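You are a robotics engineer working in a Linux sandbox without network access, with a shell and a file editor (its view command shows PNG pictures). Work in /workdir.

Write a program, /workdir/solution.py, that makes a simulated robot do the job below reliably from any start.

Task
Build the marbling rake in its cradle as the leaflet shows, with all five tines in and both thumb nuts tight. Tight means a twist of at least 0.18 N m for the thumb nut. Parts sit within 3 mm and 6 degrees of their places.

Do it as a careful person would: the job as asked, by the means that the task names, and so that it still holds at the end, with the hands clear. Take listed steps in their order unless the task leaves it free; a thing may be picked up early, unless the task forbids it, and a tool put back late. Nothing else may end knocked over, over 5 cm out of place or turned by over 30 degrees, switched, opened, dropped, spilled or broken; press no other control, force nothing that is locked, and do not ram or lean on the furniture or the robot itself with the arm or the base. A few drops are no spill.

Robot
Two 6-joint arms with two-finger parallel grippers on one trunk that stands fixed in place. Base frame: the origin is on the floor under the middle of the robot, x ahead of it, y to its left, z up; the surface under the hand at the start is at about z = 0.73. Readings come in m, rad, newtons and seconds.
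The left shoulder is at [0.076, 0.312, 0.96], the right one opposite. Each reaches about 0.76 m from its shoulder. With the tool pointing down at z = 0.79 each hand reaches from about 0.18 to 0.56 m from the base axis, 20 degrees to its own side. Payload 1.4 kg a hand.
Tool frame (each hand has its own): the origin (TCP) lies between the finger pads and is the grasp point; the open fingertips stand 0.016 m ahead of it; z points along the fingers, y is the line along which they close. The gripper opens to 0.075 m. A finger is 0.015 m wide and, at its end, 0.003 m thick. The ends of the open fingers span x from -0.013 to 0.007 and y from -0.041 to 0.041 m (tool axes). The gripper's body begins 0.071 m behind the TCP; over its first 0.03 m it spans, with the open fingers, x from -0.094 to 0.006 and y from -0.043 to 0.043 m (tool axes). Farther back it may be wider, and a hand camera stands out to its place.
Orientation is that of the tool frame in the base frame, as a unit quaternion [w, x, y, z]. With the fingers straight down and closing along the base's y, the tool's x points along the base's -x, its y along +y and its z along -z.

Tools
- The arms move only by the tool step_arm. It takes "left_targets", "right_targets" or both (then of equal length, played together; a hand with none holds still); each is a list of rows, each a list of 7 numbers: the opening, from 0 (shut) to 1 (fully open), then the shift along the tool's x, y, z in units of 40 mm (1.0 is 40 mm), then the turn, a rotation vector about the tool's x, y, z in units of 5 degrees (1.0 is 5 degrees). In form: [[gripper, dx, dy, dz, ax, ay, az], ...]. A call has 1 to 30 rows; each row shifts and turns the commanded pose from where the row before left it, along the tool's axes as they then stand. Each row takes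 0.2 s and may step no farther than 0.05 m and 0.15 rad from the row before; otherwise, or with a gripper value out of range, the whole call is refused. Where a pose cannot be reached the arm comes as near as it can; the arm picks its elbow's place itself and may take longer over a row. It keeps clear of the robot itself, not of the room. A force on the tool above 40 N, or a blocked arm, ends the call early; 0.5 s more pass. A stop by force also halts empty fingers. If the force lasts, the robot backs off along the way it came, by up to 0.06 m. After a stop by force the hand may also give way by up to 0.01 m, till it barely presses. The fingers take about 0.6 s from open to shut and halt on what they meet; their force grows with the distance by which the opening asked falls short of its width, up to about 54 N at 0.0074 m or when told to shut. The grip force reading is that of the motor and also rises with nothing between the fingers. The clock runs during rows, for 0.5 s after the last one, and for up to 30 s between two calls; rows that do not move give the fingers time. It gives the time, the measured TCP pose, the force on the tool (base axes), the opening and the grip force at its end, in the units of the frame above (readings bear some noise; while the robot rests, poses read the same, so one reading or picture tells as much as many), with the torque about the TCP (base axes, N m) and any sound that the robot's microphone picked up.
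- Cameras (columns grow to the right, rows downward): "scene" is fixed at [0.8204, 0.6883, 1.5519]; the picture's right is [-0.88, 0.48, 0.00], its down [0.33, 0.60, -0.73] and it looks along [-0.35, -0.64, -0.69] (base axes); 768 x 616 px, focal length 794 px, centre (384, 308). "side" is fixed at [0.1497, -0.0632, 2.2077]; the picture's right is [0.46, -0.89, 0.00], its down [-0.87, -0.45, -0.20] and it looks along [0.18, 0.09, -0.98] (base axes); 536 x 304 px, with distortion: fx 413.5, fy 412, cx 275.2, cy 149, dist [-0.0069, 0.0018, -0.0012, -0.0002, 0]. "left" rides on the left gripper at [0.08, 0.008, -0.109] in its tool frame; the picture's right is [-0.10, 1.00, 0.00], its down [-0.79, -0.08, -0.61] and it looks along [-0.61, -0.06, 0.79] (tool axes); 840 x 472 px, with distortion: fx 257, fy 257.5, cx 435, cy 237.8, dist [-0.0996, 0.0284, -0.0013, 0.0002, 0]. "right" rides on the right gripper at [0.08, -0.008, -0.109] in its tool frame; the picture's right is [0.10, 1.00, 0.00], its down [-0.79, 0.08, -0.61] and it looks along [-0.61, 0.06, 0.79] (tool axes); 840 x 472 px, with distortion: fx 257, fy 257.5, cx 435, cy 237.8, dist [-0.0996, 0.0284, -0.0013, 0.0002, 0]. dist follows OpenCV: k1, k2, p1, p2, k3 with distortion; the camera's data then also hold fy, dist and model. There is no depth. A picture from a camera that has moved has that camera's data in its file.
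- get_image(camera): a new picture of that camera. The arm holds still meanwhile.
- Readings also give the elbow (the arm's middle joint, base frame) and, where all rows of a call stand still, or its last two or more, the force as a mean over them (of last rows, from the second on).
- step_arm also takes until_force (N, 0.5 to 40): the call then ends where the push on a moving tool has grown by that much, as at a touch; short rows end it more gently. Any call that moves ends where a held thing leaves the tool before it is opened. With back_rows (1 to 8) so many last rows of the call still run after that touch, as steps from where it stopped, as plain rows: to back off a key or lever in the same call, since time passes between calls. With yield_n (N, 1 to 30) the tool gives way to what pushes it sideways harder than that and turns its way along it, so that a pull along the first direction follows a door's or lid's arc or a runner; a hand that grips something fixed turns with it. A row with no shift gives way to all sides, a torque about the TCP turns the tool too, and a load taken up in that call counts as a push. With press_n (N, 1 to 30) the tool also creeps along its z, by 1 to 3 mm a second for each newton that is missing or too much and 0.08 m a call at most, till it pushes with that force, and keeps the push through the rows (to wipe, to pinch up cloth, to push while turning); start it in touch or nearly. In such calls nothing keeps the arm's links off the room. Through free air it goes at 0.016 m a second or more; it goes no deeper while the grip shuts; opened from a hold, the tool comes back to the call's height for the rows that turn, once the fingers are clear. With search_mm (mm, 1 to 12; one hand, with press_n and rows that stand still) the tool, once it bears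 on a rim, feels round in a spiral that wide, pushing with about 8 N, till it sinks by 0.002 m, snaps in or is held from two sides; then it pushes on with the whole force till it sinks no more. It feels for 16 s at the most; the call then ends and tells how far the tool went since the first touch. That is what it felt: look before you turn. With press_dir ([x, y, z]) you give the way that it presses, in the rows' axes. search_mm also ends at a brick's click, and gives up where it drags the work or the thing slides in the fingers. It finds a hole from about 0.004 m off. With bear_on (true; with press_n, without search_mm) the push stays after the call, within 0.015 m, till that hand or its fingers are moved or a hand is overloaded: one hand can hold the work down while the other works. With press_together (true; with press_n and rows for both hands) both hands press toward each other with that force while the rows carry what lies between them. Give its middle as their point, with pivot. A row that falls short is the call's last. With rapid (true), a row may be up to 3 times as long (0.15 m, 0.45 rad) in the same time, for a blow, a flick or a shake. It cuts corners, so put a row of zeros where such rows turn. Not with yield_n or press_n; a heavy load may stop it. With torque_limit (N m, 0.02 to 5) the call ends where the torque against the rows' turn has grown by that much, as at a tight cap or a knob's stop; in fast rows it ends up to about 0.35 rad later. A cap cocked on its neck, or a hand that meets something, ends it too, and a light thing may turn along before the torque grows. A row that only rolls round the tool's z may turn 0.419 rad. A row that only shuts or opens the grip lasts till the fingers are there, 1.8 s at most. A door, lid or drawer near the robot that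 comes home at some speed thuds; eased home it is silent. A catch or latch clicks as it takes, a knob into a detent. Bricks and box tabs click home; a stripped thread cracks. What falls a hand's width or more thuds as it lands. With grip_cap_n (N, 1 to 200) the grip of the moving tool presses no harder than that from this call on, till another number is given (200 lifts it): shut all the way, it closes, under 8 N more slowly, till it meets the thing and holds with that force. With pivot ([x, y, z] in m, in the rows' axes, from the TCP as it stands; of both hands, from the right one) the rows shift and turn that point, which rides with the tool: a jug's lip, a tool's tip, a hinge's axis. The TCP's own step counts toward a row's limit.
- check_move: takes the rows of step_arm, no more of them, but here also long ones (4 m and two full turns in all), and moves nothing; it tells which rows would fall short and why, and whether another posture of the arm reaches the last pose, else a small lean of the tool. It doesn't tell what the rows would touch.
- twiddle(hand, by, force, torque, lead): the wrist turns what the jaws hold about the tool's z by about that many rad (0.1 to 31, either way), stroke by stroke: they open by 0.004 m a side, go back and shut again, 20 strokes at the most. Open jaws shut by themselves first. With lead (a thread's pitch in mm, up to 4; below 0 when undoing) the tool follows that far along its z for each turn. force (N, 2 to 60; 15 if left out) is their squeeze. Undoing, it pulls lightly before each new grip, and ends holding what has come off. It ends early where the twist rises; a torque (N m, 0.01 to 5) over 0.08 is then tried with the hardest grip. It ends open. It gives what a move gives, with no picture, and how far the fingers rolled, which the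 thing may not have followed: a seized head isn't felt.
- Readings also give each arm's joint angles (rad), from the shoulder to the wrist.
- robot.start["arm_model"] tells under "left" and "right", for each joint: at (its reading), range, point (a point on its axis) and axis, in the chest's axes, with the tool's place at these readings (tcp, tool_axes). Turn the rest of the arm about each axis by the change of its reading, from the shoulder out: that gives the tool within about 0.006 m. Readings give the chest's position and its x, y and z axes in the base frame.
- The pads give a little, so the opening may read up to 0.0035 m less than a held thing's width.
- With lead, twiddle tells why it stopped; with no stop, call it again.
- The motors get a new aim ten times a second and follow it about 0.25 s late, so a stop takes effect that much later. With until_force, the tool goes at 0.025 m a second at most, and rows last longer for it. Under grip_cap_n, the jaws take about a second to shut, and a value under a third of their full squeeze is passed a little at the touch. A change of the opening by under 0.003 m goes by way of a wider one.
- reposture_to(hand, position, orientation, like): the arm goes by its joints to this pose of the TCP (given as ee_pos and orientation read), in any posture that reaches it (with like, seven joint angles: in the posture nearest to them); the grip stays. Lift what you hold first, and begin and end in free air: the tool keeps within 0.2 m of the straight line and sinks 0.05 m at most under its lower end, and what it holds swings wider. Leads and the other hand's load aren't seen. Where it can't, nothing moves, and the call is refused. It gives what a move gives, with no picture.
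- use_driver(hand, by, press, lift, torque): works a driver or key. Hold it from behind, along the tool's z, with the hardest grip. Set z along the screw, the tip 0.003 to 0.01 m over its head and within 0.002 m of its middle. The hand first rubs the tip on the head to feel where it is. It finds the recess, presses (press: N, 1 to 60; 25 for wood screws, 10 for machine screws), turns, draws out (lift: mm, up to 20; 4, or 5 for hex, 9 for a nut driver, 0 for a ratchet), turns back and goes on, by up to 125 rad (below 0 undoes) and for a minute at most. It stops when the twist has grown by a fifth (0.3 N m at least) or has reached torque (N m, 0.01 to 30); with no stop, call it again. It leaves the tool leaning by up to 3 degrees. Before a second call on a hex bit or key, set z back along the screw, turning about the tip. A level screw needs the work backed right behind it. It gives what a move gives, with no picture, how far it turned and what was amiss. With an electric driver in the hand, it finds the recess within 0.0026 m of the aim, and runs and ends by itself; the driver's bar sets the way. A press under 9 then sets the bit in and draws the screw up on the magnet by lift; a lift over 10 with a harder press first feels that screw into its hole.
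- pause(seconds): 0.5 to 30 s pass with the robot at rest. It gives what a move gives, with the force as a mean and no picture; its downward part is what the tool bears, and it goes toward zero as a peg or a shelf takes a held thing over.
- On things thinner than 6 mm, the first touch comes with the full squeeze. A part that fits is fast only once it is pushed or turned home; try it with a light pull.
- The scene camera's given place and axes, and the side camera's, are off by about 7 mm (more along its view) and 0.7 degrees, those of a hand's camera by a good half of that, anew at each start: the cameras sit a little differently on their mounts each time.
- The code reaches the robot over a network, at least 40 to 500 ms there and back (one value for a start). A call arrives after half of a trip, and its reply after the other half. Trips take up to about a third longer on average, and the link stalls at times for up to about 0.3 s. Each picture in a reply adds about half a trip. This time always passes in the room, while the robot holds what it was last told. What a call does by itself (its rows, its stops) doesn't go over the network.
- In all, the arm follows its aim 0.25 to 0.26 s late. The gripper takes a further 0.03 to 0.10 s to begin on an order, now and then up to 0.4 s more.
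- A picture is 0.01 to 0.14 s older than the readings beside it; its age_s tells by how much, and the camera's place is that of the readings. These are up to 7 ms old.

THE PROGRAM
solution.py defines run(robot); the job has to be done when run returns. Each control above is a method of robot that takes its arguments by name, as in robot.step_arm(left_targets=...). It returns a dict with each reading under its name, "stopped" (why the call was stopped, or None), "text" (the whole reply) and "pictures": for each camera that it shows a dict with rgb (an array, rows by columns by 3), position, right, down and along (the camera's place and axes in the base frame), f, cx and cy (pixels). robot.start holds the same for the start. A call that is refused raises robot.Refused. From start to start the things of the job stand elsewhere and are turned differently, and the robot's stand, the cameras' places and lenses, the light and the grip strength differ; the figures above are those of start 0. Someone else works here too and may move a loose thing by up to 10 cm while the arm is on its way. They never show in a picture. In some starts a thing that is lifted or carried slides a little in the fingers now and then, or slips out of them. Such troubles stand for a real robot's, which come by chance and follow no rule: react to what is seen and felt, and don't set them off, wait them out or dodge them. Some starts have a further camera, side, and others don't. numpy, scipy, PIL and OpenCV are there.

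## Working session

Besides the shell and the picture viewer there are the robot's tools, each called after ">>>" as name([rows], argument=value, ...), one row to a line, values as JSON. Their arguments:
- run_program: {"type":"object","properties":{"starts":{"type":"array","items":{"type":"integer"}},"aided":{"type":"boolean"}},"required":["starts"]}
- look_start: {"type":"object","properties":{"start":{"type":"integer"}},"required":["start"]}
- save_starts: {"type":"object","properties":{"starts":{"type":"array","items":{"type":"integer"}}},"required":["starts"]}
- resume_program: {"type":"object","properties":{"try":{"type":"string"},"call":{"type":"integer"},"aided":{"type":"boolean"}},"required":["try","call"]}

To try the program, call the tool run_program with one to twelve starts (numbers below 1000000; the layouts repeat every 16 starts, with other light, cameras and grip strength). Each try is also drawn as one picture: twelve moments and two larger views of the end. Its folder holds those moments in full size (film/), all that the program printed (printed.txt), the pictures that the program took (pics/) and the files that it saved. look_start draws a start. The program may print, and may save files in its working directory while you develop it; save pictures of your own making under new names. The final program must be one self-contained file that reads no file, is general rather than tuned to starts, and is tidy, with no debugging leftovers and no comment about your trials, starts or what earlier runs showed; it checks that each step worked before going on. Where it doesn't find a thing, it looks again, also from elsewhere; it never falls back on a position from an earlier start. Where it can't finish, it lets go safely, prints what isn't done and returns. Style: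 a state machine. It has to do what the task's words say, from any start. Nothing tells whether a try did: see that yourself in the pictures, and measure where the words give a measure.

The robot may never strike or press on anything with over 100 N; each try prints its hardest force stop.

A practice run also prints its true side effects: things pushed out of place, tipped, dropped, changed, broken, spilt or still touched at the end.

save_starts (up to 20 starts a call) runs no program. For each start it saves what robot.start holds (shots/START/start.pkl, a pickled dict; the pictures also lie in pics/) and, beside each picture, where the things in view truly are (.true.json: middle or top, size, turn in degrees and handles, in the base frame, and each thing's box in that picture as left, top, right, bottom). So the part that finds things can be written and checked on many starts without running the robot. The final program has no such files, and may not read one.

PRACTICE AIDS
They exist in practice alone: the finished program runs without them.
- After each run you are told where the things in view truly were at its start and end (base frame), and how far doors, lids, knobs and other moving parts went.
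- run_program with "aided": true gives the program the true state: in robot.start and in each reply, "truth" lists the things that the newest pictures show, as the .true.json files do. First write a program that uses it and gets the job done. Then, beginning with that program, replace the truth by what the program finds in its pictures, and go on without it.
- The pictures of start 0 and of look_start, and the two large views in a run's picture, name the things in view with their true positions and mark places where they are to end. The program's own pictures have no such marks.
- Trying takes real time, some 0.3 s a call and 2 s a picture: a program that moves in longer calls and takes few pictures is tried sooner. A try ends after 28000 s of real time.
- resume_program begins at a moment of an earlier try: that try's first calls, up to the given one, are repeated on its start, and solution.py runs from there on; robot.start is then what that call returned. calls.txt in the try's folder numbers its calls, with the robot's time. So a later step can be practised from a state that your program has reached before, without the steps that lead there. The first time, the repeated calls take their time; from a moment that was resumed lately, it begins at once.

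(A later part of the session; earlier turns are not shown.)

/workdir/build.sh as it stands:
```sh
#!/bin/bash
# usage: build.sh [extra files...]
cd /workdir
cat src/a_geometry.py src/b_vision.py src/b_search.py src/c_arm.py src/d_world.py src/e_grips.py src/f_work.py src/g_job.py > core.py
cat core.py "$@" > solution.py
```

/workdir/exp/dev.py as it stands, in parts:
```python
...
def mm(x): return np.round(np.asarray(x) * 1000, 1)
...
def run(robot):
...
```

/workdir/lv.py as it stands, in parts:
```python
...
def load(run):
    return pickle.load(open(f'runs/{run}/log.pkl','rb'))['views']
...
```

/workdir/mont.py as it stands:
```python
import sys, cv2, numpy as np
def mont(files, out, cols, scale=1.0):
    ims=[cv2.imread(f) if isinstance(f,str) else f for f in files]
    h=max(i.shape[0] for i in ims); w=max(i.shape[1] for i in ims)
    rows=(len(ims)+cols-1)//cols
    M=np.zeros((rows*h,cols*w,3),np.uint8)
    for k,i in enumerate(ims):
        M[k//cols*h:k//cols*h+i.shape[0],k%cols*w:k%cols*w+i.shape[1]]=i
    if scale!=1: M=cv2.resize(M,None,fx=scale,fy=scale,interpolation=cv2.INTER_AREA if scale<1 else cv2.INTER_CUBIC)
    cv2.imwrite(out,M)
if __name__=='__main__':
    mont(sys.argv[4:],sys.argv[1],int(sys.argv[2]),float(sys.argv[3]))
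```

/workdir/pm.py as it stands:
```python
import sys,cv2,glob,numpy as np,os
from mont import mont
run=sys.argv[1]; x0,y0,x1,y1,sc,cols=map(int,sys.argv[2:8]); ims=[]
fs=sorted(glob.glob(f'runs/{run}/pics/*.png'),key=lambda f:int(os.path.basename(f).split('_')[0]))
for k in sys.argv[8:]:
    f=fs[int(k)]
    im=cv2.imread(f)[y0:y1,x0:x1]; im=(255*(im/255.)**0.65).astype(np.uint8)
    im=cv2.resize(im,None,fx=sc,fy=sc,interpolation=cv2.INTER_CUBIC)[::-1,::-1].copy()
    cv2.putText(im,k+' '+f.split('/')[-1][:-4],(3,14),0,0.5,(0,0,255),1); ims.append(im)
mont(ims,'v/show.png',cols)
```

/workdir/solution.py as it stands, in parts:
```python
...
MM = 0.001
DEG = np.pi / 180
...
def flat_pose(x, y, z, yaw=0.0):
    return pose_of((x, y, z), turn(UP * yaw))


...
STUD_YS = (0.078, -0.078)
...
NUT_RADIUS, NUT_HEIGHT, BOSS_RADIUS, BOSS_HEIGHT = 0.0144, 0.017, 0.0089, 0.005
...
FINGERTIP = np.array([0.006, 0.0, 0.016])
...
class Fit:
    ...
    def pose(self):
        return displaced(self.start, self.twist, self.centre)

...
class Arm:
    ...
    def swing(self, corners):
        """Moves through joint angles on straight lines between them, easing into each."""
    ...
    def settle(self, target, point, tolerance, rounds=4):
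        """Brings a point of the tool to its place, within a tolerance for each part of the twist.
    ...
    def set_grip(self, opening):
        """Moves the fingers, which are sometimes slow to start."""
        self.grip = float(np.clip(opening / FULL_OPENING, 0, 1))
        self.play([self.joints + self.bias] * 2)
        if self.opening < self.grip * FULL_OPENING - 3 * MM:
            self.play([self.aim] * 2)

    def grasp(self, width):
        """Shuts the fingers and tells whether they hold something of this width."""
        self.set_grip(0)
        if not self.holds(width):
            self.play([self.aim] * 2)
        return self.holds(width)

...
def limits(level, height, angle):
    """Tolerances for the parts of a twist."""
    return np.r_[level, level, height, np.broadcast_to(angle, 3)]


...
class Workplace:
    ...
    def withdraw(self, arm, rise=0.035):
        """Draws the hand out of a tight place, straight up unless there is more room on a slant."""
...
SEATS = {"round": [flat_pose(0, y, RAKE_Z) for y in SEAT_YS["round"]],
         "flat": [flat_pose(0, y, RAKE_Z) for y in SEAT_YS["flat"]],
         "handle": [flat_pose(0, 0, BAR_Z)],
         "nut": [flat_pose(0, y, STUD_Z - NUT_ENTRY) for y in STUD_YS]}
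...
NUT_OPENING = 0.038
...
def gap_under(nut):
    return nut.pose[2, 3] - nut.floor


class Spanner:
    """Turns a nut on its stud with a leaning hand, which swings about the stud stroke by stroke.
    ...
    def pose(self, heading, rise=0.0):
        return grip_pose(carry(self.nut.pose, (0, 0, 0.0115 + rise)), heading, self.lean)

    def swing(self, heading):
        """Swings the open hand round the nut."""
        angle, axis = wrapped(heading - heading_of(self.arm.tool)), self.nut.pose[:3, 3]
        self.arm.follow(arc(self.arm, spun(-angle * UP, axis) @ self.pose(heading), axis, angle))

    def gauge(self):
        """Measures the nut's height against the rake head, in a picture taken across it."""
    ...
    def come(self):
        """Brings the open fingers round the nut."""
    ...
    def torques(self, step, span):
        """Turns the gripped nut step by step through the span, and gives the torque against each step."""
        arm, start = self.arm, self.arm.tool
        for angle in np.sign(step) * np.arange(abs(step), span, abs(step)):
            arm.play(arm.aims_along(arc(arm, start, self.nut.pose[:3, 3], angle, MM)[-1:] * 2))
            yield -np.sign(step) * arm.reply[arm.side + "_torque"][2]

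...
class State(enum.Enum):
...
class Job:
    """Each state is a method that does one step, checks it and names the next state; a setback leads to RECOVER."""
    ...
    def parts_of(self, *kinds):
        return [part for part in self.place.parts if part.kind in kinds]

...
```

```bash
cd /workdir && sed -n 80,200p exp/dev.py; sed -n 233,243p src/a_geometry.py; grep -n "def set_grip" -A22 src/c_arm.py; grep -n "def grasp" -A14 src/c_arm.py;  grep -n "def play" -A32 src/c_arm.py
```

```text
    fit = _exactly(self, pose, pictures)
    print('   exact', self.kind, mm(fit.pose[:3, 3]), 'tilt', round(tilt_of(fit.pose) / DEG), '%.2f/%d' % (fit.support, fit.count), 'n', len(pictures))
    return fit
Search.exactly = _exactly2
_torques = Spanner.torques
def _torques2(self, step, span):
    for t in _torques(self, step, span):
        print('%s%.2f' % ('b' if step > 0 else '', t), end=' ')
        yield t
Spanner.torques = _torques2
_stroke = Spanner.stroke
def _stroke2(self, angle):
    _stroke(self, angle)
    print('   stroke', self.stud, round(angle / DEG), 'gap', mm(gap_under(self.nut)), 'tight' * self.nut.tight, 'jammed' * self.nut.jammed)
Spanner.stroke = _stroke2
class Spy:
    def __init__(self, robot):
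        self._r = robot; self.start = robot.start; self.Refused = robot.Refused
    def __getattr__(self, name):
        f = getattr(self._r, name)
        def g(**kw):
            r = f(**kw)
            CALLS.append(name)
            if r.get('stopped'): print('   STOP', name, r['stopped'])
            if 'out of reach' in r.get('text', ''): print('   SHORT', [l for l in r['text'].split('\n') if 'out of reach' in l])
            if len(CALLS) > CALL_LIMIT or _time.time() - T0 > TIME_LIMIT: raise RuntimeError('dev limit')
            for key in r:
                if 'sound' in key and r[key]: print('   SOUND', r[key])
            return r
        return g
def main(robot):
    Job(robot).run()
def run(robot):
    global T0
    T0 = _time.time()
    out = sys.stdout
    sys.stdout = open('dev.txt', 'w', buffering=1)
    err = ''
    try:
        main(Spy(robot))
    except Exception:
        err = traceback.format_exc()
        print(err)
    sys.stdout.close(); sys.stdout = out
    save()
    print(''.join(l[:150] for l in open('dev.txt') if l.startswith(('Setback', 'Not done', 'The ')) or 'SOUND' in l)[-500:], err[-300:], 'calls', len(CALLS), 'time %.0f' % (_time.time() - T0))
_mr = Workplace.move_rake
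def _mr2(self, pose):
    _mr(self, pose); print('     rake', mm(carry(pose, box((0,), STUD_YS, (RAKE_Z,))) - box((0,), STUD_YS, (RAKE_Z,))).ravel())
Workplace.move_rake = _mr2
TABLE_Z, BOARD_Z, POST_Z, RAKE_Z, STUD_Z = 0.730, 0.741, 0.793, 0.795, 0.830
BOARD_X, BOARD_Y = (-0.090, 0.160), (-0.280, 0.280)
JIG_MIDDLE = (0.0, 0.0, 0.77)
STUD_YS = (0.078, -0.078)
SEAT_YS = {"round": (0.052, 0.0, -0.052), "flat": (0.026, -0.026)}
POSTS = (("round", -0.035, 0.220), ("round", -0.035, 0.165), ("round", -0.035, -0.220),
         ("flat", 0.025, 0.195), ("flat", -0.035, -0.165))
HEAD_HEIGHT, TINE_LENGTH = 0.014, 0.050
BAR_Z, BAR_THICKNESS, HANDLE_HEIGHT = RAKE_Z + HEAD_HEIGHT, 0.010, 0.048
NUT_RADIUS, NUT_HEIGHT, BOSS_RADIUS, BOSS_HEIGHT = 0.0144, 0.017, 0.0089, 0.005

325:    def set_grip(self, opening):
326-        """Moves the fingers, which are sometimes slow to start."""
327-        self.grip = float(np.clip(opening / FULL_OPENING, 0, 1))
328-        self.play([self.joints + self.bias] * 2)
329-        if self.opening < self.grip * FULL_OPENING - 3 * MM:
330-            self.play([self.aim] * 2)
331-
332-    def grasp(self, width):
333-        """Shuts the fingers and tells whether they hold something of this width."""
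334-        self.set_grip(0)
335-        if not self.holds(width):
336-            self.play([self.aim] * 2)
337-        return self.holds(width)
338-
339-    def holds(self, width):
340-        return max(width - 4 * MM, 0.5 * MM) < self.opening < width + 2 * MM
341-
342-    def bodies_at(self, tool, opening=None):
343-        """The hand, its camera and what it holds, with the tool in this pose."""
344-        held = [(self.held.shape, tool @ self.held.in_hand)] if self.held else []
345-        return hand_bodies(tool, self.opening if opening is None else opening) + [(CAMERA_HOUSING, tool)] + held
346-
347-    def bodies(self):
332:    def grasp(self, width):
333-        """Shuts the fingers and tells whether they hold something of this width."""
334-        self.set_grip(0)
335-        if not self.holds(width):
336-            self.play([self.aim] * 2)
337-        return self.holds(width)
338-
339-    def holds(self, width):
340-        return max(width - 4 * MM, 0.5 * MM) < self.opening < width + 2 * MM
341-
342-    def bodies_at(self, tool, opening=None):
343-        """The hand, its camera and what it holds, with the tool in this pose."""
344-        held = [(self.held.shape, tool @ self.held.in_hand)] if self.held else []
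345-        return hand_bodies(tool, self.opening if opening is None else opening) + [(CAMERA_HOUSING, tool)] + held
346-
232:    def play(self, aims, **options):
233-        """Runs through joint aims, one row each unless a step is too long for that."""
234-        rows, marks, pose = [], [], self.command
235-        for aim in aims:
236-            start, target = pose, self.chain.forward(aim)[0]
237-            whole = twist_between(start, target)
238-            count = int(max(np.linalg.norm(whole[:3]) / 0.048, np.linalg.norm(whole[3:]) / 0.145)) + 1
239-            for k in range(1, count + 1):
240-                following = displaced(start, whole * k / count)
241-                step = inverse(pose) @ following
242-                rows.append(np.r_[self.grip, step[:3, 3] / 0.04, turn_vector(step[:3, :3]) / (5 * DEG)].tolist())
243-                marks.append((following, aim))
244-                pose = following
245-        for first in range(0, len(rows), 30):
246-            reply = self.robot.step_arm(**{self.side + "_targets": rows[first:first + 30]}, **options)
247-            self.read(reply, [aim for _, aim in marks[first:first + 30]])
248-            self.command, self.aim = marks[first:first + 30][-1]
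249-            if reply["stopped"] or "out of reach" in reply["text"]:
250-                self.relax("the commanded pose is now the measured one" in (reply["stopped"] or ""))
251-                raise Interrupted(f"the {self.side} arm did not get there: {reply['stopped'] or 'out of reach'}")
252-
253-    def relax(self, done):
254-        """Sets the commanded pose to where the hand is, unless the robot has done so."""
255-        self.aim = self.joints.copy()
256-        self.command = self.chain.forward(self.aim)[0]
257-        if not done:
258-            x, y, z, w = Rotation.from_matrix(self.command[:3, :3]).as_quat().tolist()
259-            with contextlib.suppress(self.robot.Refused):
260-                self.robot.reposture_to(hand=self.side, position=self.command[:3, 3].tolist(),
261-                                        orientation=[w, x, y, z], like=self.reply[self.side + "_joint angles"])
262-
263-    def aims_along(self, path):
264-        """Joint aims that draw the joints along a path of joint angles, against their friction."""
```

```bash
cd /workdir && ls runs/031_start96/pics/*.png | wc -l; python pm.py 031_start96 270 150 570 400 1 5 -25 -24 -23 -22 -21 -20 -19 -18 -17 -16 -15 -14 -13 -12 -11 -10 -9 -8 -7 -6 -5 -4 -3 -2 -1
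```

```text
179
```

View /workdir/v/show.png

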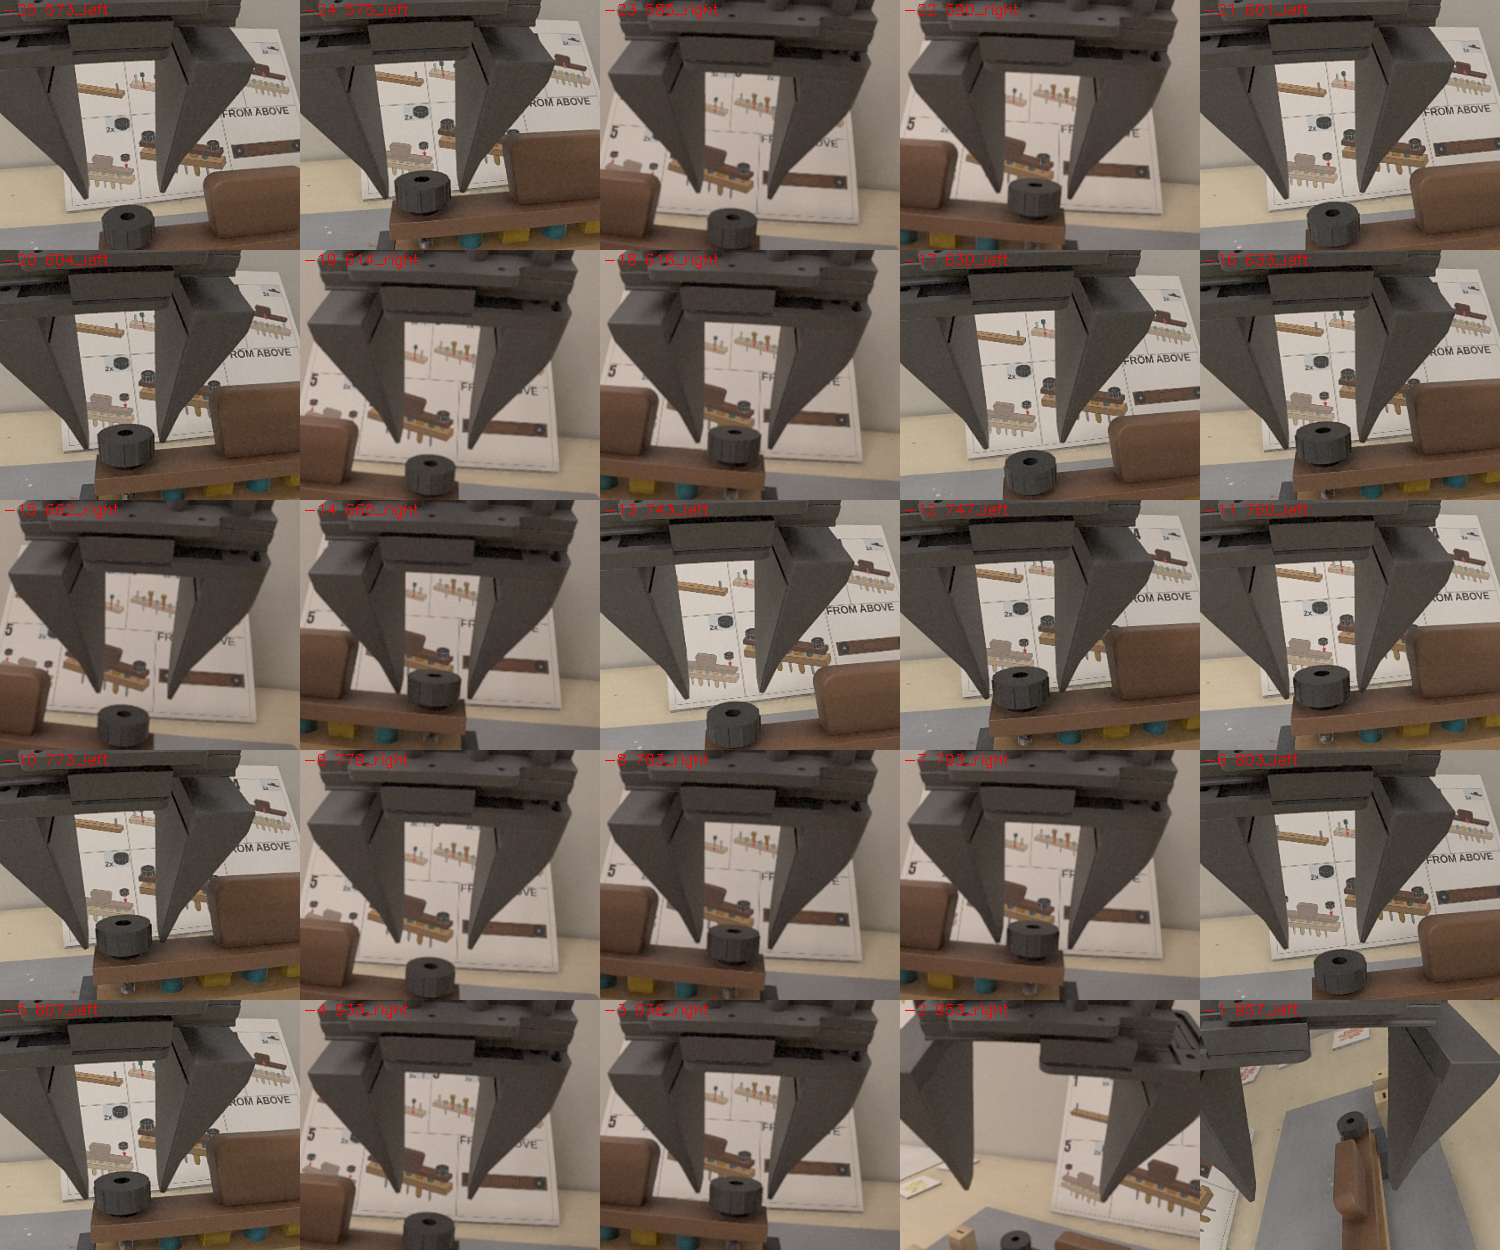

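```bash
cd /workdir && grep -n "class Part" -A32 src/d_world.py; grep -n "class Workplace" -A34 src/d_world.py
```

```text
5:class Part:
6-    """A tine, the handle bar or a nut; its pose is None while it is not known."""
7-
8-    def __init__(self, kind, pose=None):
9-        self.kind, self.shape, self.pose = kind, SHAPES[kind], pose
10-        self.name = {"handle": "handle bar", "nut": "thumb nut"}.get(kind, kind + " tine")
11-        self.support = 0.0
12-        self.in_hand = self.width = None
13-        self.tried_grips, self.laid_at = [], []
14-        self.stays_reachable = self.tight = self.jammed = False
15-        self.floor = BAR_Z + BAR_THICKNESS
16-
17-    def forget(self):
18-        self.pose = None
19-        self.stays_reachable = self.tight = self.jammed = False
20-
21-    def lost(self, why):
22-        """Forgets the part, so that it is sought anew, and gives the setback to raise."""
23-        self.forget()
24-        return Setback(f"the {self.name} {why}")
25-
26-
27-def is_raised(rake):
28-    """Whether the rake head, in this pose, stands out of its cradle at either end."""
29-    return carry(rake, box((0,), STUD_YS, (RAKE_Z,)))[:, 2].max() > RAKE_Z + 3 * MM
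30-
31-
32-def limits(level, height, angle):
33-    """Tolerances for the parts of a twist."""
34-    return np.r_[level, level, height, np.broadcast_to(angle, 3)]
35-
36-
37-def best_of(bounds, factor):
76:class Workplace:
77-    """What is known of the things on the table, and how the arms get about between them."""
78-
79-    # For the left hand: its place, heading and lean.
80-    CALIBRATION_POSES = (((-0.19, 0.24, 0.96), 0, 10), ((-0.13, 0.12, 0.91), -30, 20), ((-0.10, 0.28, 0.90), -50, 5),
81-                         ((-0.10, 0.10, 0.89), 0, 40), ((-0.20, 0.36, 0.88), 0, 0), ((-0.22, 0.20, 0.88), -20, -10),
82-                         ((-0.16, 0.30, 0.92), -35, 25), ((-0.24, 0.05, 0.90), 20, -5))
83-
84-    def __init__(self, robot, jig_in_base, fixed_cameras):
85-        self.robot, self.fixed_cameras, self.base = robot, fixed_cameras, inverse(jig_in_base)
86-        self.parts = [Part(kind, flat_pose(x, y, POST_Z)) for kind, x, y in POSTS]
87-        self.parts += [Part("handle"), Part("nut"), Part("nut")]
88-        self.rake = np.eye(4)
89-        self.arms = [Arm(robot, side, jig_in_base) for side in ("left", "right")]
90-        # Where a part may be laid down within easy reach of the hands.
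91-        self.spots = carry(self.base, box((0.30, 0.35, 0.40), (-0.2, -0.1, 0, 0.1, 0.2), (0,)))[:, :2]
92-        self.random = np.random.RandomState(0)
93-
94-    def lying_parts(self, *ignored):
95-        return [part for part in self.parts if part.pose is not None and part.in_hand is None and part not in ignored]
96-
97-    def things(self, *ignored):
98-        return [(part.shape, part.pose) for part in self.lying_parts(*ignored)]
99-
100-    def obstacles(self, *ignored):
101-        return [(JIG, np.eye(4)), (TABLE_AND_LEAFLET, np.eye(4)), (TRUNK, self.base)] + self.things(*ignored)
102-
103-    def other(self, arm):
104-        return self.arms[arm is self.arms[0]]
105-
106-    # ---- looking
107-
108-    def look(self, arm):
109-        """A hand's picture, placed against the jig; it also tells how the rake head and a held part lie."""
110-        view = arm.look(self.things(), [(TRUNK, self.base)] + self.other(arm).bodies() + self.other(arm).links())
```

```bash
cd /workdir && cat > exp/undo.py <<'E'


# ---- dev only: at the end of a finished try, turn each nut back and log the torque
def _seek_built(self):
    W = self.place
    for kind in ('round', 'flat', 'handle'):
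        for p, seat in zip(self.parts_of(kind), SEATS[kind]): p.pose = seat.copy()
    for p, y in zip(self.parts_of('nut'), STUD_YS): p.pose = flat_pose(0, y, p.floor)
    for nut in self.parts_of('nut'):
        s = Spanner(W, nut); s.come()
        for _ in range(2): s.gauge()
        print('NUT', s.stud, 'gap', mm(gap_under(nut)))
        h = s.first - s.sweep * 0.8
        s.swing(h)
        s.arm.settle(s.pose(h), FINGERTIP, limits(1.5 * MM, 1.5 * MM, 0.03), 2)
        print('grasp', s.arm.grasp(2 * NUT_RADIUS), s.arm.reply[s.arm.side + '_grasp_force'])
        list(s.torques(1.5 * DEG, 60 * DEG)); print()
        s.arm.set_grip(NUT_OPENING); s.swing(s.across); W.withdraw(s.arm, 0.025)
    return State.FINISH
Job.seek = _seek_built
E
./build.sh exp/dev.py exp/undo.py && tail -3 solution.py
```

```text
        s.arm.set_grip(NUT_OPENING); s.swing(s.across); W.withdraw(s.arm, 0.025)
    return State.FINISH
Job.seek = _seek_built
```

>>> resume_program(try="031_start96", call=895, aided=true)

```text
start 96: the program ran to its end; ended at 1717 s after 0 calls; force stops 0; side effects: none; picture: runs/032_start96/film.png
truly, at the start (base frame, m): round tine middle [0.52, 0.22, 0.775], turned -90.0 degrees; round tine middle [0.52, 0.165, 0.775], turned -90.0 degrees; round tine middle [0.52, -0.22, 0.775], turned -90.0 degrees; flat tine middle [0.58, 0.195, 0.775], turned -90.0 degrees; flat tine middle [0.52, -0.165, 0.775], turned -90.0 degrees; handle bar middle [0.708, 0.154, 0.765], turned 96.0 degrees; thumb nut middle [0.47, 0.301, 0.738], turned 100.0 degrees; thumb nut middle [0.51, -0.082, 0.749], turned -36.0 degrees; rake head middle [0.555, 0.0, 0.804], turned -90.0 degrees; rake parts board middle [0.59, 0.0, 0.761], turned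 -90.0 degrees; purple poured coaster middle [0.565, 0.545, 0.734], turned -86.0 degrees
truly, at the end (base frame, m): round tine middle [0.556, 0.052, 0.777], turned -126.0 degrees; round tine middle [0.556, 0.001, 0.777], turned -145.0 degrees; round tine middle [0.555, -0.051, 0.777], turned -67.0 degrees; flat tine middle [0.556, 0.027, 0.777], turned -90.0 degrees; flat tine middle [0.555, -0.026, 0.777], turned -90.0 degrees; handle bar middle [0.556, 0.0, 0.833], turned 89.0 degrees; thumb nut middle [0.556, 0.078, 0.828], turned 136.0 degrees; thumb nut middle [0.555, -0.078, 0.827], turned -99.0 degrees; orange poured coaster middle [0.575, -0.54, 0.734], turned -93.0 degrees; purple poured coaster middle [0.565, 0.545, 0.734], turned -86.0 degrees
Setback: the cradle is nowhere to be seen
Setback: the cradle is nowhere to be seen
Setback: the cradle is nowhere to be seen
Setback: the cradle is nowhere to be seen
Setback: the cradle is nowhere to be seen
Setback: the cradle is nowhere to be seen
Setback: the cradle is nowhere to be seen
Setback: the cradle is nowhere to be seen
Setback: the cradle is nowhere to be seen
Not done: nothing is built
  calls 0 time 0
```

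```bash
cd /workdir; grep -n "robot.start" src/*.py; grep -n "class Arm" -A30 src/c_arm.py; ls shots | head; ls exp
```

```text
src/c_arm.py:181:        start = robot.start
src/g_job.py:100:                     for name in names if name in self.robot.start["pictures"]}
173:class Arm:
174-    """Moves one hand to true poses, allowing for the friction in its soft joints, and takes its pictures."""
175-
176-    FRICTION = np.array([6.2, 15.0, 5.0, 4.0, 4.5, 5.5]) * 1e-3
177-    BACKLASH = 0.0028
178-
179-    def __init__(self, robot, side, jig_in_base):
180-        self.robot, self.side, self.sign = robot, side, 1 if side == "left" else -1
181-        start = robot.start
182-        self.first_view = View(start["pictures"][side])
183-        chest = pose_of(start["chest position"], np.array(start["chest axes"]).T)
184-        self.chain = Chain(start["arm_model"][side], chest)
185-        self.joints = np.array(start[side + "_joint angles"])[Chain.MOVING]
186-        self.reply, self.opening = start, FULL_OPENING
187-        self.read(start)
188-        self.aim, self.bias = self.joints.copy(), np.zeros(6)
189-        self.command = self.chain.forward(self.aim)[0]
190-        mount = inverse(self.command) @ self.first_view.pose
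191-        self.calibration = Calibration(self.chain, jig_in_base, mount)
192-        self.grip, self.held, self.parked, self.calibrated = 1.0, None, False, False
193-
194-    def read(self, reply, aims=()):
195-        """Reads the joints from a reply; the first link trails its motor by the backlash."""
196-        self.reply = reply
197-        joints = np.array(reply[self.side + "_joint angles"])[Chain.MOVING]
198-        tool, slopes = self.chain.jacobian(joints)
199-        slopes = slopes[:3]
200-        miss = np.array(reply[self.side + "_ee_pos"]) - tool[:3, 3]
201-        joints += slopes.T @ np.linalg.solve(slopes @ slopes.T + 0.03 * np.eye(3), miss)
202-        link = self.joints[0]
203-        for aim in aims:
0
1
10
11
12
13
14
15
2
3
ckpt.py
dev.py
drop.py
e10.py
e11.py
e12.py
e13.py
e15.py
e16.py
e17.py
e18.py
e19.py
e20.py
e21.py
e6.py
e7.py
e8.py
e9.py
knock.py
lib0.py
lib1.py
nutlab.py
resume.py
trunk.py
undo.py
```

```bash
cd /workdir && cat exp/resume.py; cat >> exp/undo.py <<'E'
def main(robot):
    start = dict(robot.start)
    print('keys', list(start))
    start['pictures'] = {n: robot.get_image(camera=n)['pictures'][n] for n in ('scene', 'left', 'right')}
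    if 'arm_model' not in start:
        start['arm_model'] = pickle.load(open('/workdir/shots/0/start.pkl', 'rb'))['arm_model']
    robot.start = start
    Job(robot).run()
E
./build.sh exp/dev.py exp/undo.py
```

```text
import base64, zlib
def restore(robot):
    best = None
    for name, blob in CHECKPOINTS.items():
        d = pickle.loads(zlib.decompress(base64.b64decode(blob)))
        miss = sum(abs(np.array(a['reply'][a['side'] + '_joint angles']) - robot.start[a['side'] + '_joint angles']).sum() for a in d['arms'])
        if best is None or miss < best[0]: best = (miss, name, d)
    miss, name, d = best
    print('restored', name, miss)
    W = Workplace.__new__(Workplace)
    W.robot, W.rake, W.arms, W.fixed_cameras, W.base = robot, d['rake'], [], d['cameras'], d['base']
    W.spots = carry(W.base, box((0.29, 0.35), (-0.2, -0.1, 0, 0.1, 0.2), (0,)))[:, :2]
    W.random = np.random.RandomState(1)
    W.parts = []
    for p in d['parts']:
        W.parts.append(Part(p['kind'])); W.parts[-1].__dict__.update(p)
    held = [p for p in W.parts if p.in_hand is not None]
    for a, c, k in zip(d['arms'], d['chains'], d['cals']):
        arm = Arm.__new__(Arm); arm.calibrated = True; arm.__dict__.update(a); arm.robot = robot; arm.held = held[0] if held and not arm.parked else None
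        arm.chain = Chain.__new__(Chain); arm.chain.__dict__.update(c)
        arm.calibration = Calibration.__new__(Calibration); arm.calibration.__dict__.update(k); arm.calibration.chain = arm.chain
        W.arms.append(arm)
    CALLS.extend(['x'] * d['calls'])
    job = Job(robot); job.place = W
    return job, State[d['state']]
def main(robot):
    job, state = restore(robot)
    job.run(state)
```

>>> resume_program(try="031_start96", call=895, aided=true)

```text
start 96: the program ran to its end; ended at 1919 s after 132 calls; force stops 0; side effects: none; picture: runs/033_start96/film.png
truly, at the start (base frame, m): round tine middle [0.52, 0.22, 0.775], turned -90.0 degrees; round tine middle [0.52, 0.165, 0.775], turned -90.0 degrees; round tine middle [0.52, -0.22, 0.775], turned -90.0 degrees; flat tine middle [0.58, 0.195, 0.775], turned -90.0 degrees; flat tine middle [0.52, -0.165, 0.775], turned -90.0 degrees; handle bar middle [0.708, 0.154, 0.765], turned 96.0 degrees; thumb nut middle [0.47, 0.301, 0.738], turned 100.0 degrees; thumb nut middle [0.51, -0.082, 0.749], turned -36.0 degrees; rake head middle [0.555, 0.0, 0.804], turned -90.0 degrees; rake parts board middle [0.59, 0.0, 0.761], turned -90.0 degrees; purple poured coaster middle [0.565, 0.545, 0.734], turned -86.0 degrees
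truly, at the end (base frame, m): round tine middle [0.556, 0.051, 0.777], turned -126.0 degrees; round tine middle [0.556, -0.001, 0.777], turned -145.0 degrees; round tine middle [0.555, -0.053, 0.777], turned -67.0 degrees; flat tine middle [0.556, 0.025, 0.777], turned -90.0 degrees; flat tine middle [0.556, -0.027, 0.777], turned -89.0 degrees; handle bar middle [0.555, -0.002, 0.833], turned 90.0 degrees; thumb nut middle [0.555, 0.077, 0.828], turned -167.0 degrees; thumb nut middle [0.556, -0.079, 0.827], turned -91.0 degrees; orange poured coaster middle [0.575, -0.54, 0.734], turned -93.0 degrees; purple poured coaster middle [0.565, 0.545, 0.734], turned -86.0 degrees
Not done: a thumb nut is not tight; a thumb nut is not tight
  calls 132 time 418
```

```bash
cd /workdir && ./build.sh && md5sum solution.py && grep -A40 "== SEEK" runs/033_start96/dev.txt | cut -c1-420
```

```text
a40622ef129aa1d4a89c1d28597122db  solution.py
```

```bash
cd /workdir && tail -32 runs/033_start96/dev.txt | cut -c1-420
```

```text
keys ['stopped', 'text', 'time_s', 'left_ee_pos', 'left_orientation', 'left_ft_force', 'left_torque', 'left_width', 'left_grasp_force', 'left_joint angles', 'left_elbow', 'right_ee_pos', 'right_orientation', 'right_ft_force', 'right_torque', 'right_width', 'right_grasp_force', 'right_joint angles', 'right_elbow', "left joints allow a turn about the tool's z of", 'chest position', 'chest axes', 'truth', 'pictures', 'a
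== FIND_JIG None c3 t7
== CALIBRATE None c4 t10
1 l calibrate c8 0.89  [14.   5.7 -4. ] 
2 l calibrate c10 0.85  [-1.9  1.1 -0.1] 
3 l calibrate c12 0.83  [-2.3  0.7  1.1] 
4 l calibrate c14 0.83  [ 3.2 -0.7 -0.3] 
5 r calibrate c17 0.88  [12.5  7.9  2.7] 
6 r calibrate c19 0.83  [ 0.4 -1.7 -1.7] 
7 r calibrate c21 0.75  [1.9 2.6 1.8] 
8 r calibrate c23 0.76  [-1.1  0.4 -1.6] 
9 l gauge c27 0.89  [ 0.1 -0.3 -1.4] 
10 l gauge c29 0.87  [ 0.1 -0.1  0.5] 
11 l gauge c30 0.85  [-0.  -0.  -0.1] 
12 l gauge c31 0.86  [-0.1 -0.  -0.1] 
NUT 0.078 gap 0.0
grasp True 53.8
b0.22 b0.35 b0.35 b0.40 b0.38 b0.39 b0.42 b0.37 b0.34 b0.38 b0.36 b0.35 b0.39 b0.35 b0.35 b0.53 b0.36 b0.39 b0.34 b0.35 b0.47 b0.35 b0.37 b0.41 b0.33 b0.35 b0.34 b0.37 b0.30 b0.35 b0.33 b0.27 b0.31 b0.27 b0.29 b0.31 b0.27 b0.32 b0.31 
13 r gauge c81 0.83  [0.1 0.3 0.2] 
14 r gauge c84 0.80  [-0.1  0.2  0.2] 
15 r gauge c85 0.81  [-0.  -0.  -0.1] 
16 r gauge c86 0.82  [-0.  -0.1 -0.1] 
NUT -0.078 gap -0.1
grasp True 54.1
b0.30 b0.44 b0.56 b0.55 b0.55 b0.76 b0.89 b0.81 b0.91 b1.04 b1.04 b0.99 b0.98 b0.90 b0.86 b0.88 b0.80 b0.74 b0.71 b0.74 b0.64 b0.65 b0.49 b0.46 b0.45 b0.54 b0.50 b0.58 b0.59 b0.78 b0.84 b0.91 b1.02 b1.02 b1.01 b0.79 b0.88 b0.88 b0.84 
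== FINISH None c131 t416
Not done: a thumb nut is not tight; a thumb nut is not tight
```

```bash
cd /workdir && cat > exp/undo.py <<'E'


# ---- dev only: at the end of a finished try, turn each nut back and log the torque
def _seek_built(self):
    W = self.place
    for kind in ('round', 'flat', 'handle'):
        for p, seat in zip(self.parts_of(kind), SEATS[kind]): p.pose = seat.copy()
    for p, y in zip(self.parts_of('nut'), STUD_YS): p.pose = flat_pose(0, y, p.floor)
    for nut in self.parts_of('nut')[:1]:
        s = Spanner(W, nut); s.come()
        for _ in range(2): s.gauge()
        print('NUT', s.stud, 'gap', mm(gap_under(nut)), 'first', s.first / DEG, 'sweep', s.sweep / DEG)
        h = s.first - s.sweep * 0.8
        for rep in range(6):
            s.swing(h)
            s.arm.settle(s.pose(h), FINGERTIP, limits(1.5 * MM, 1.5 * MM, 0.03), 2)
            if rep: print('grasp', s.arm.grasp(2 * NUT_RADIUS), s.arm.reply[s.arm.side + '_grasp_force'])
            else: print('open')
            t = list(s.torques(1.5 * DEG, 15 * DEG)); print()
            t += list(s.torques(5 * DEG, 71 * DEG)); print(' median %.2f' % np.median(t))
            print([(x['name'], x.get('middle'), x.get('turned', x.get('turn'))) for x in self.robot.get_image(camera='scene').get('truth', []) if 'nut' in x.get('name', '')])
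            s.arm.set_grip(NUT_OPENING)
        s.swing(s.across); W.withdraw(s.arm, 0.025)
    return State.FINISH
Job.seek = _seek_built
def main(robot):
    start = dict(robot.start)
    print('truth', start['truth'])
    start['pictures'] = {n: robot.get_image(camera=n)['pictures'][n] for n in ('scene', 'left', 'right')}
    if 'arm_model' not in start:
        start['arm_model'] = pickle.load(open('/workdir/shots/0/start.pkl', 'rb'))['arm_model']
    robot.start = start
    Job(robot).run()
E
cat shots/0/pics/*scene*.true.json | head -c 600; ./build.sh exp/dev.py exp/undo.py
```

```text
{"time_s": 0.0, "things": [{"name": "round tine", "centre": [0.52, 0.22, 0.775], "size": [0.014, 0.014, 0.064], "yaw": -90.0, "tilt": 0, "foot_top_z": [0.743, 0.807], "box": [428, 431, 441, 447]}, {"name": "round tine", "centre": [0.52, 0.165, 0.775], "size": [0.014, 0.014, 0.064], "yaw": -90.0, "tilt": 0, "foot_top_z": [0.743, 0.807], "box": [405, 398, 417, 414]}, {"name": "round tine", "centre": [0.52, -0.22, 0.775], "size": [0.014, 0.014, 0.064], "yaw": -90.0, "tilt": 0, "foot_top_z": [0.743, 0.807], "box": [282, 225, 292, 238]}, {"name": "flat tine", "centre": [0.58, 0.195, 0.775], "size":
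```

>>> resume_program(try="031_start96", call=895, aided=true)

```text
start 96: the program ran to its end; ended at 2006 s after 198 calls; force stops 0; side effects: none; picture: runs/034_start96/film.png
truly, at the start (base frame, m): round tine middle [0.52, 0.22, 0.775], turned -90.0 degrees; round tine middle [0.52, 0.165, 0.775], turned -90.0 degrees; round tine middle [0.52, -0.22, 0.775], turned -90.0 degrees; flat tine middle [0.58, 0.195, 0.775], turned -90.0 degrees; flat tine middle [0.52, -0.165, 0.775], turned -90.0 degrees; handle bar middle [0.708, 0.154, 0.765], turned 96.0 degrees; thumb nut middle [0.47, 0.301, 0.738], turned 100.0 degrees; thumb nut middle [0.51, -0.082, 0.749], turned -36.0 degrees; rake head middle [0.555, 0.0, 0.804], turned -90.0 degrees; rake parts board middle [0.59, 0.0, 0.761], turned -90.0 degrees; purple poured coaster middle [0.565, 0.545, 0.734], turned -86.0 degrees
truly, at the end (base frame, m): round tine middle [0.555, 0.051, 0.777], turned -125.0 degrees; round tine middle [0.555, -0.001, 0.777], turned -127.0 degrees; round tine middle [0.555, -0.052, 0.777], turned -66.0 degrees; flat tine middle [0.555, 0.026, 0.777], turned -90.0 degrees; flat tine middle [0.556, -0.026, 0.777], turned -89.0 degrees; handle bar middle [0.555, -0.002, 0.833], turned 90.0 degrees; thumb nut middle [0.555, 0.077, 0.829], turned 177.0 degrees; thumb nut middle [0.556, -0.079, 0.827], turned -97.0 degrees; orange poured coaster middle [0.575, -0.54, 0.734], turned -93.0 degrees; purple poured coaster middle [0.565, 0.545, 0.734], turned -86.0 degrees
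Not done: a thumb nut is not tight; a thumb nut is not tight
  calls 198 time 529
```

```bash
cd /workdir && ./build.sh && tail -42 runs/034_start96/dev.txt | cut -c1-420
```

```text
truth [{'name': 'round tine', 'centre': [0.556, 0.052, 0.777], 'size': [0.014, 0.014, 0.064], 'yaw': -126.0, 'tilt': 0, 'foot_top_z': [0.745, 0.809]}, {'name': 'round tine', 'centre': [0.556, 0.001, 0.777], 'size': [0.014, 0.014, 0.064], 'yaw': -145.0, 'tilt': 0, 'foot_top_z': [0.745, 0.809]}, {'name': 'round tine', 'centre': [0.555, -0.051, 0.777], 'size': [0.014, 0.014, 0.064], 'yaw': -67.0, 'tilt': 0, 'foot_top_z'
== FIND_JIG None c3 t5
== CALIBRATE None c4 t8
1 l calibrate c8 0.86  [14.   5.7 -4.2] 
2 l calibrate c10 0.80  [-1.5  1.4  0.2] 
3 l calibrate c12 0.81  [-2.7 -0.1  1. ] 
4 l calibrate c14 0.83  [ 2.7 -0.9  0.1] 
5 r calibrate c17 0.89  [12.5  7.9  2.7] 
6 r calibrate c19 0.83  [ 1.7 -1.3 -1.7] 
7 r calibrate c21 0.76  [1.1 2.6 2.2] 
8 r calibrate c23 0.81  [-1.8  0.4 -1.8] 
9 l gauge c27 0.88  [ 0.5 -0.  -1.9] 
10 l gauge c30 0.83  [ 0.  -0.3  0.3] 
11 l gauge c31 0.86  [ 0.  0. -0.] 
12 l gauge c32 0.85  [-0.   0.  -0.1] 
NUT 0.078 gap 0.0 first 40.0 sweep 110.0
open
b0.05 b0.05 b0.06 b0.06 b0.11 b0.05 b0.07 b0.05 b0.04 
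b0.04 b0.02 b0.06 b0.06 b0.06 b0.04 b0.05 b0.04 b0.10 b0.03 b0.06 b0.05 b0.08 b0.06  median 0.05
[('thumb nut', None, None), ('thumb nut', None, None)]
grasp True 54.1
b0.27 b0.38 b0.35 b0.40 b0.39 b0.49 b0.35 b0.39 b0.38 
b0.40 b0.35 b0.37 b0.37 b0.35 b0.38 b0.30 b0.27 b0.33 b0.22 b0.30 b0.25 b0.26 b0.47  median 0.35
[('thumb nut', None, None), ('thumb nut', None, None)]
grasp True 54.4
b0.19 b0.26 b0.31 b0.25 b0.24 b0.23 b0.29 b0.29 b0.28 
b0.26 b0.30 b0.42 b0.29 b0.29 b0.30 b0.36 b0.26 b0.27 b0.27 b0.28 b0.29 b0.32 b0.23  median 0.28
[('thumb nut', None, None), ('thumb nut', None, None)]
grasp True 54.3
b0.17 b0.21 b0.24 b0.25 b0.27 b0.27 b0.27 b0.24 b0.31 
b0.25 b0.26 b0.25 b0.27 b0.26 b0.27 b0.26 b0.22 b0.25 b0.36 b0.25 b0.31 b0.21 b0.23  median 0.25
[('thumb nut', None, None), ('thumb nut', None, None)]
grasp True 54.3
b0.14 b0.23 b0.25 b0.25 b0.22 b0.24 b0.22 b0.24 b0.25 
b0.21 b0.20 b0.21 b0.26 b0.27 b0.26 b0.25 b0.24 b0.23 b0.27 b0.27 b0.22 b0.24 b0.22  median 0.24
[('thumb nut', None, None), ('thumb nut', None, None)]
grasp True 54.2
b0.14 b0.17 b0.22 b0.21 b0.22 b0.19 b0.20 b0.21 b0.18 
b0.17 b0.16 b0.20 b0.23 b0.24 b0.20 b0.31 b0.25 b0.28 b0.19 b0.19 b0.20 b0.17 b0.17  median 0.20
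[('thumb nut', None, None), ('thumb nut', None, None)]
== FINISH None c197 t526
Not done: a thumb nut is not tight; a thumb nut is not tight
```

```bash
cd /workdir && grep -h "stroke\|== S\|Setback\|STOP" runs/030_start162/dev.txt | tail -90 | cut -c1-330
```

```text
== SCREW thumb nut c386 t1843
   stroke -0.078 -110 gap 6.6  
   stroke -0.078 -110 gap 6.2  
   stroke -0.078 -110 gap 5.8  
   stroke -0.078 -110 gap 5.5  
   stroke -0.078 -110 gap 5.1  
   stroke -0.078 -110 gap 4.7  
   stroke -0.078 -110 gap 4.3  
   stroke -0.078 -110 gap 4.0  
   stroke -0.078 -110 gap 3.5  
   stroke -0.078 -110 gap 3.1  
   stroke -0.078 -110 gap 2.8  
   stroke -0.078 -110 gap 2.4  
   stroke -0.078 -110 gap 2.0  
   stroke -0.078 -110 gap 1.6  
   stroke -0.078 -110 gap 1.3  
   stroke -0.078 -110 gap 0.9  
   stroke -0.078 -110 gap 0.5  
   stroke -0.078 -55 gap 0.3  
== SCREW thumb nut c484 t2290
   stroke 0.078 -55 gap 0.2  
== SCREW thumb nut c496 t2339
   stroke -0.078 -49 gap 0.0  
== SCREW thumb nut c510 t2393
   STOP step_arm stopped in row 27 (left hand): the torque grew by the amount asked; the commanded pose is now the measured one
0.23 0.32 0.36 0.38 0.45 0.50 0.53 0.47    stroke 0.078 -110 gap -0.0  
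== SCREW thumb nut c531 t2479
   stroke -0.078 -98 gap -0.2  
== SCREW thumb nut c546 t2533
   STOP step_arm stopped in row 2 (left hand): the torque grew by the amount asked; the commanded pose is now the measured one
0.28 0.63 b0.25 b0.40 b0.50 0.34 0.65    stroke 0.078 -86 gap 0.0 tight 
== SCREW thumb nut c567 t2585
   STOP step_arm stopped in row 9 (right hand): the torque grew by the amount asked; the commanded pose is now the measured one
0.16 0.26 0.27 0.29 0.31 0.30 0.33 0.27 0.31 0.30 0.39 0.36 0.35 0.34 0.69 b0.19 b0.26 b0.23 b0.28 b0.39 b0.31 0.25 0.32 0.37 0.67 1.02 b0.20 b0.24 b0.31 b0.27 b0.28 b0.28 0.20 0.31 0.36 0.72    stroke -0.078 -110 gap -0.5  jammed
== SCREW thumb nut c618 t2723
== SLACKEN thumb nut c618 t2723
   stroke 0.078 110 gap 0.4  
   stroke 0.078 110 gap 0.8  
   stroke 0.078 110 gap 0.9  
   stroke 0.078 13 gap 0.9  
   stroke -0.078 110 gap 0.2  
   stroke -0.078 110 gap 0.6  
   stroke -0.078 107 gap 0.9  
Setback: a thumb nut jammed without getting tight
== SEEK thumb nut c679 t3000
== SCREW thumb nut c679 t3000
   stroke 0.078 -110 gap 0.6  
   stroke 0.078 -61 gap 0.4  
== SCREW thumb nut c696 t3070
   stroke -0.078 -110 gap 0.4  
   stroke -0.078 -38 gap 0.3  
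== SCREW thumb nut c712 t3140
   stroke 0.078 -29 gap 0.2  
== SCREW thumb nut c725 t3180
   stroke -0.078 -48 gap 0.0  
== SCREW thumb nut c738 t3225
   STOP step_arm stopped in row 15 (left hand): the torque grew by the amount asked; the commanded pose is now the measured one
0.59 0.85 b0.01 b0.07 b0.09 b0.08 b0.07 b0.07 0.13 0.11 0.62 0.94 b-0.00 b0.10 b0.07 b0.05 b0.05 b0.04 0.10 0.12 0.67    stroke 0.078 -100 gap 0.1  jammed
== SCREW thumb nut c772 t3338
   STOP step_arm stopped in row 14 (right hand): the torque grew by the amount asked; the commanded pose is now the measured one
0.21 0.31 0.33 0.39 0.43 0.46 0.52 0.52 0.58 0.62 b0.11 b0.34 b0.38 0.50 0.64    stroke -0.078 -110 gap -0.2 tight 
== SCREW thumb nut c803 t3446
== SLACKEN thumb nut c803 t3446
   stroke -0.078 110 gap 0.2  
   stroke -0.078 110 gap 0.6  
   stroke -0.078 89 gap 0.9  
   stroke 0.078 110 gap 0.6  
   stroke 0.078 110 gap 1.0  
   stroke 0.078 44 gap 1.1  
Setback: a thumb nut jammed without getting tight
== SEEK thumb nut c857 t3666
== SCREW thumb nut c857 t3666
   stroke 0.078 -110 gap 0.6  
   stroke 0.078 -66 gap 0.4  
== SCREW thumb nut c873 t3721
   stroke -0.078 -110 gap 0.5  
   stroke -0.078 -54 gap 0.3  
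== SCREW thumb nut c890 t3802
   stroke 0.078 -82 gap 0.2  
== SCREW thumb nut c903 t3847
   stroke -0.078 -82 gap 0.0  
== SCREW thumb nut c916 t3891
   STOP step_arm stopped in row 13 (left hand): the torque grew by the amount asked; the commanded pose is now the measured one
0.20 0.30 0.31 0.37 0.42 0.43 0.50 0.54 0.57 0.62 b0.23 b0.40 b0.48 0.29 0.63    stroke 0.078 -64 gap -0.1 tight 
== SCREW thumb nut c946 t3989
   STOP step_arm stopped in row 27 (right hand): the torque grew by the amount asked; the commanded pose is now the measured one
0.20 0.25 0.28 0.28 0.31 0.28 0.28 0.27    stroke -0.078 -110 gap -0.4  
   STOP step_arm stopped in row 3 (right hand): the torque grew by the amount asked; the commanded pose is now the measured one
0.25 0.42 0.40 0.38 0.37 0.46 0.39 0.44 0.42 0.46 0.52 0.49 0.51 0.50 0.51 0.56 0.85 b0.15 b0.20 b0.40 b0.44 0.37 0.67    stroke -0.078 -110 gap -0.5 tight 
== SCREW thumb nut c997 t4173
```

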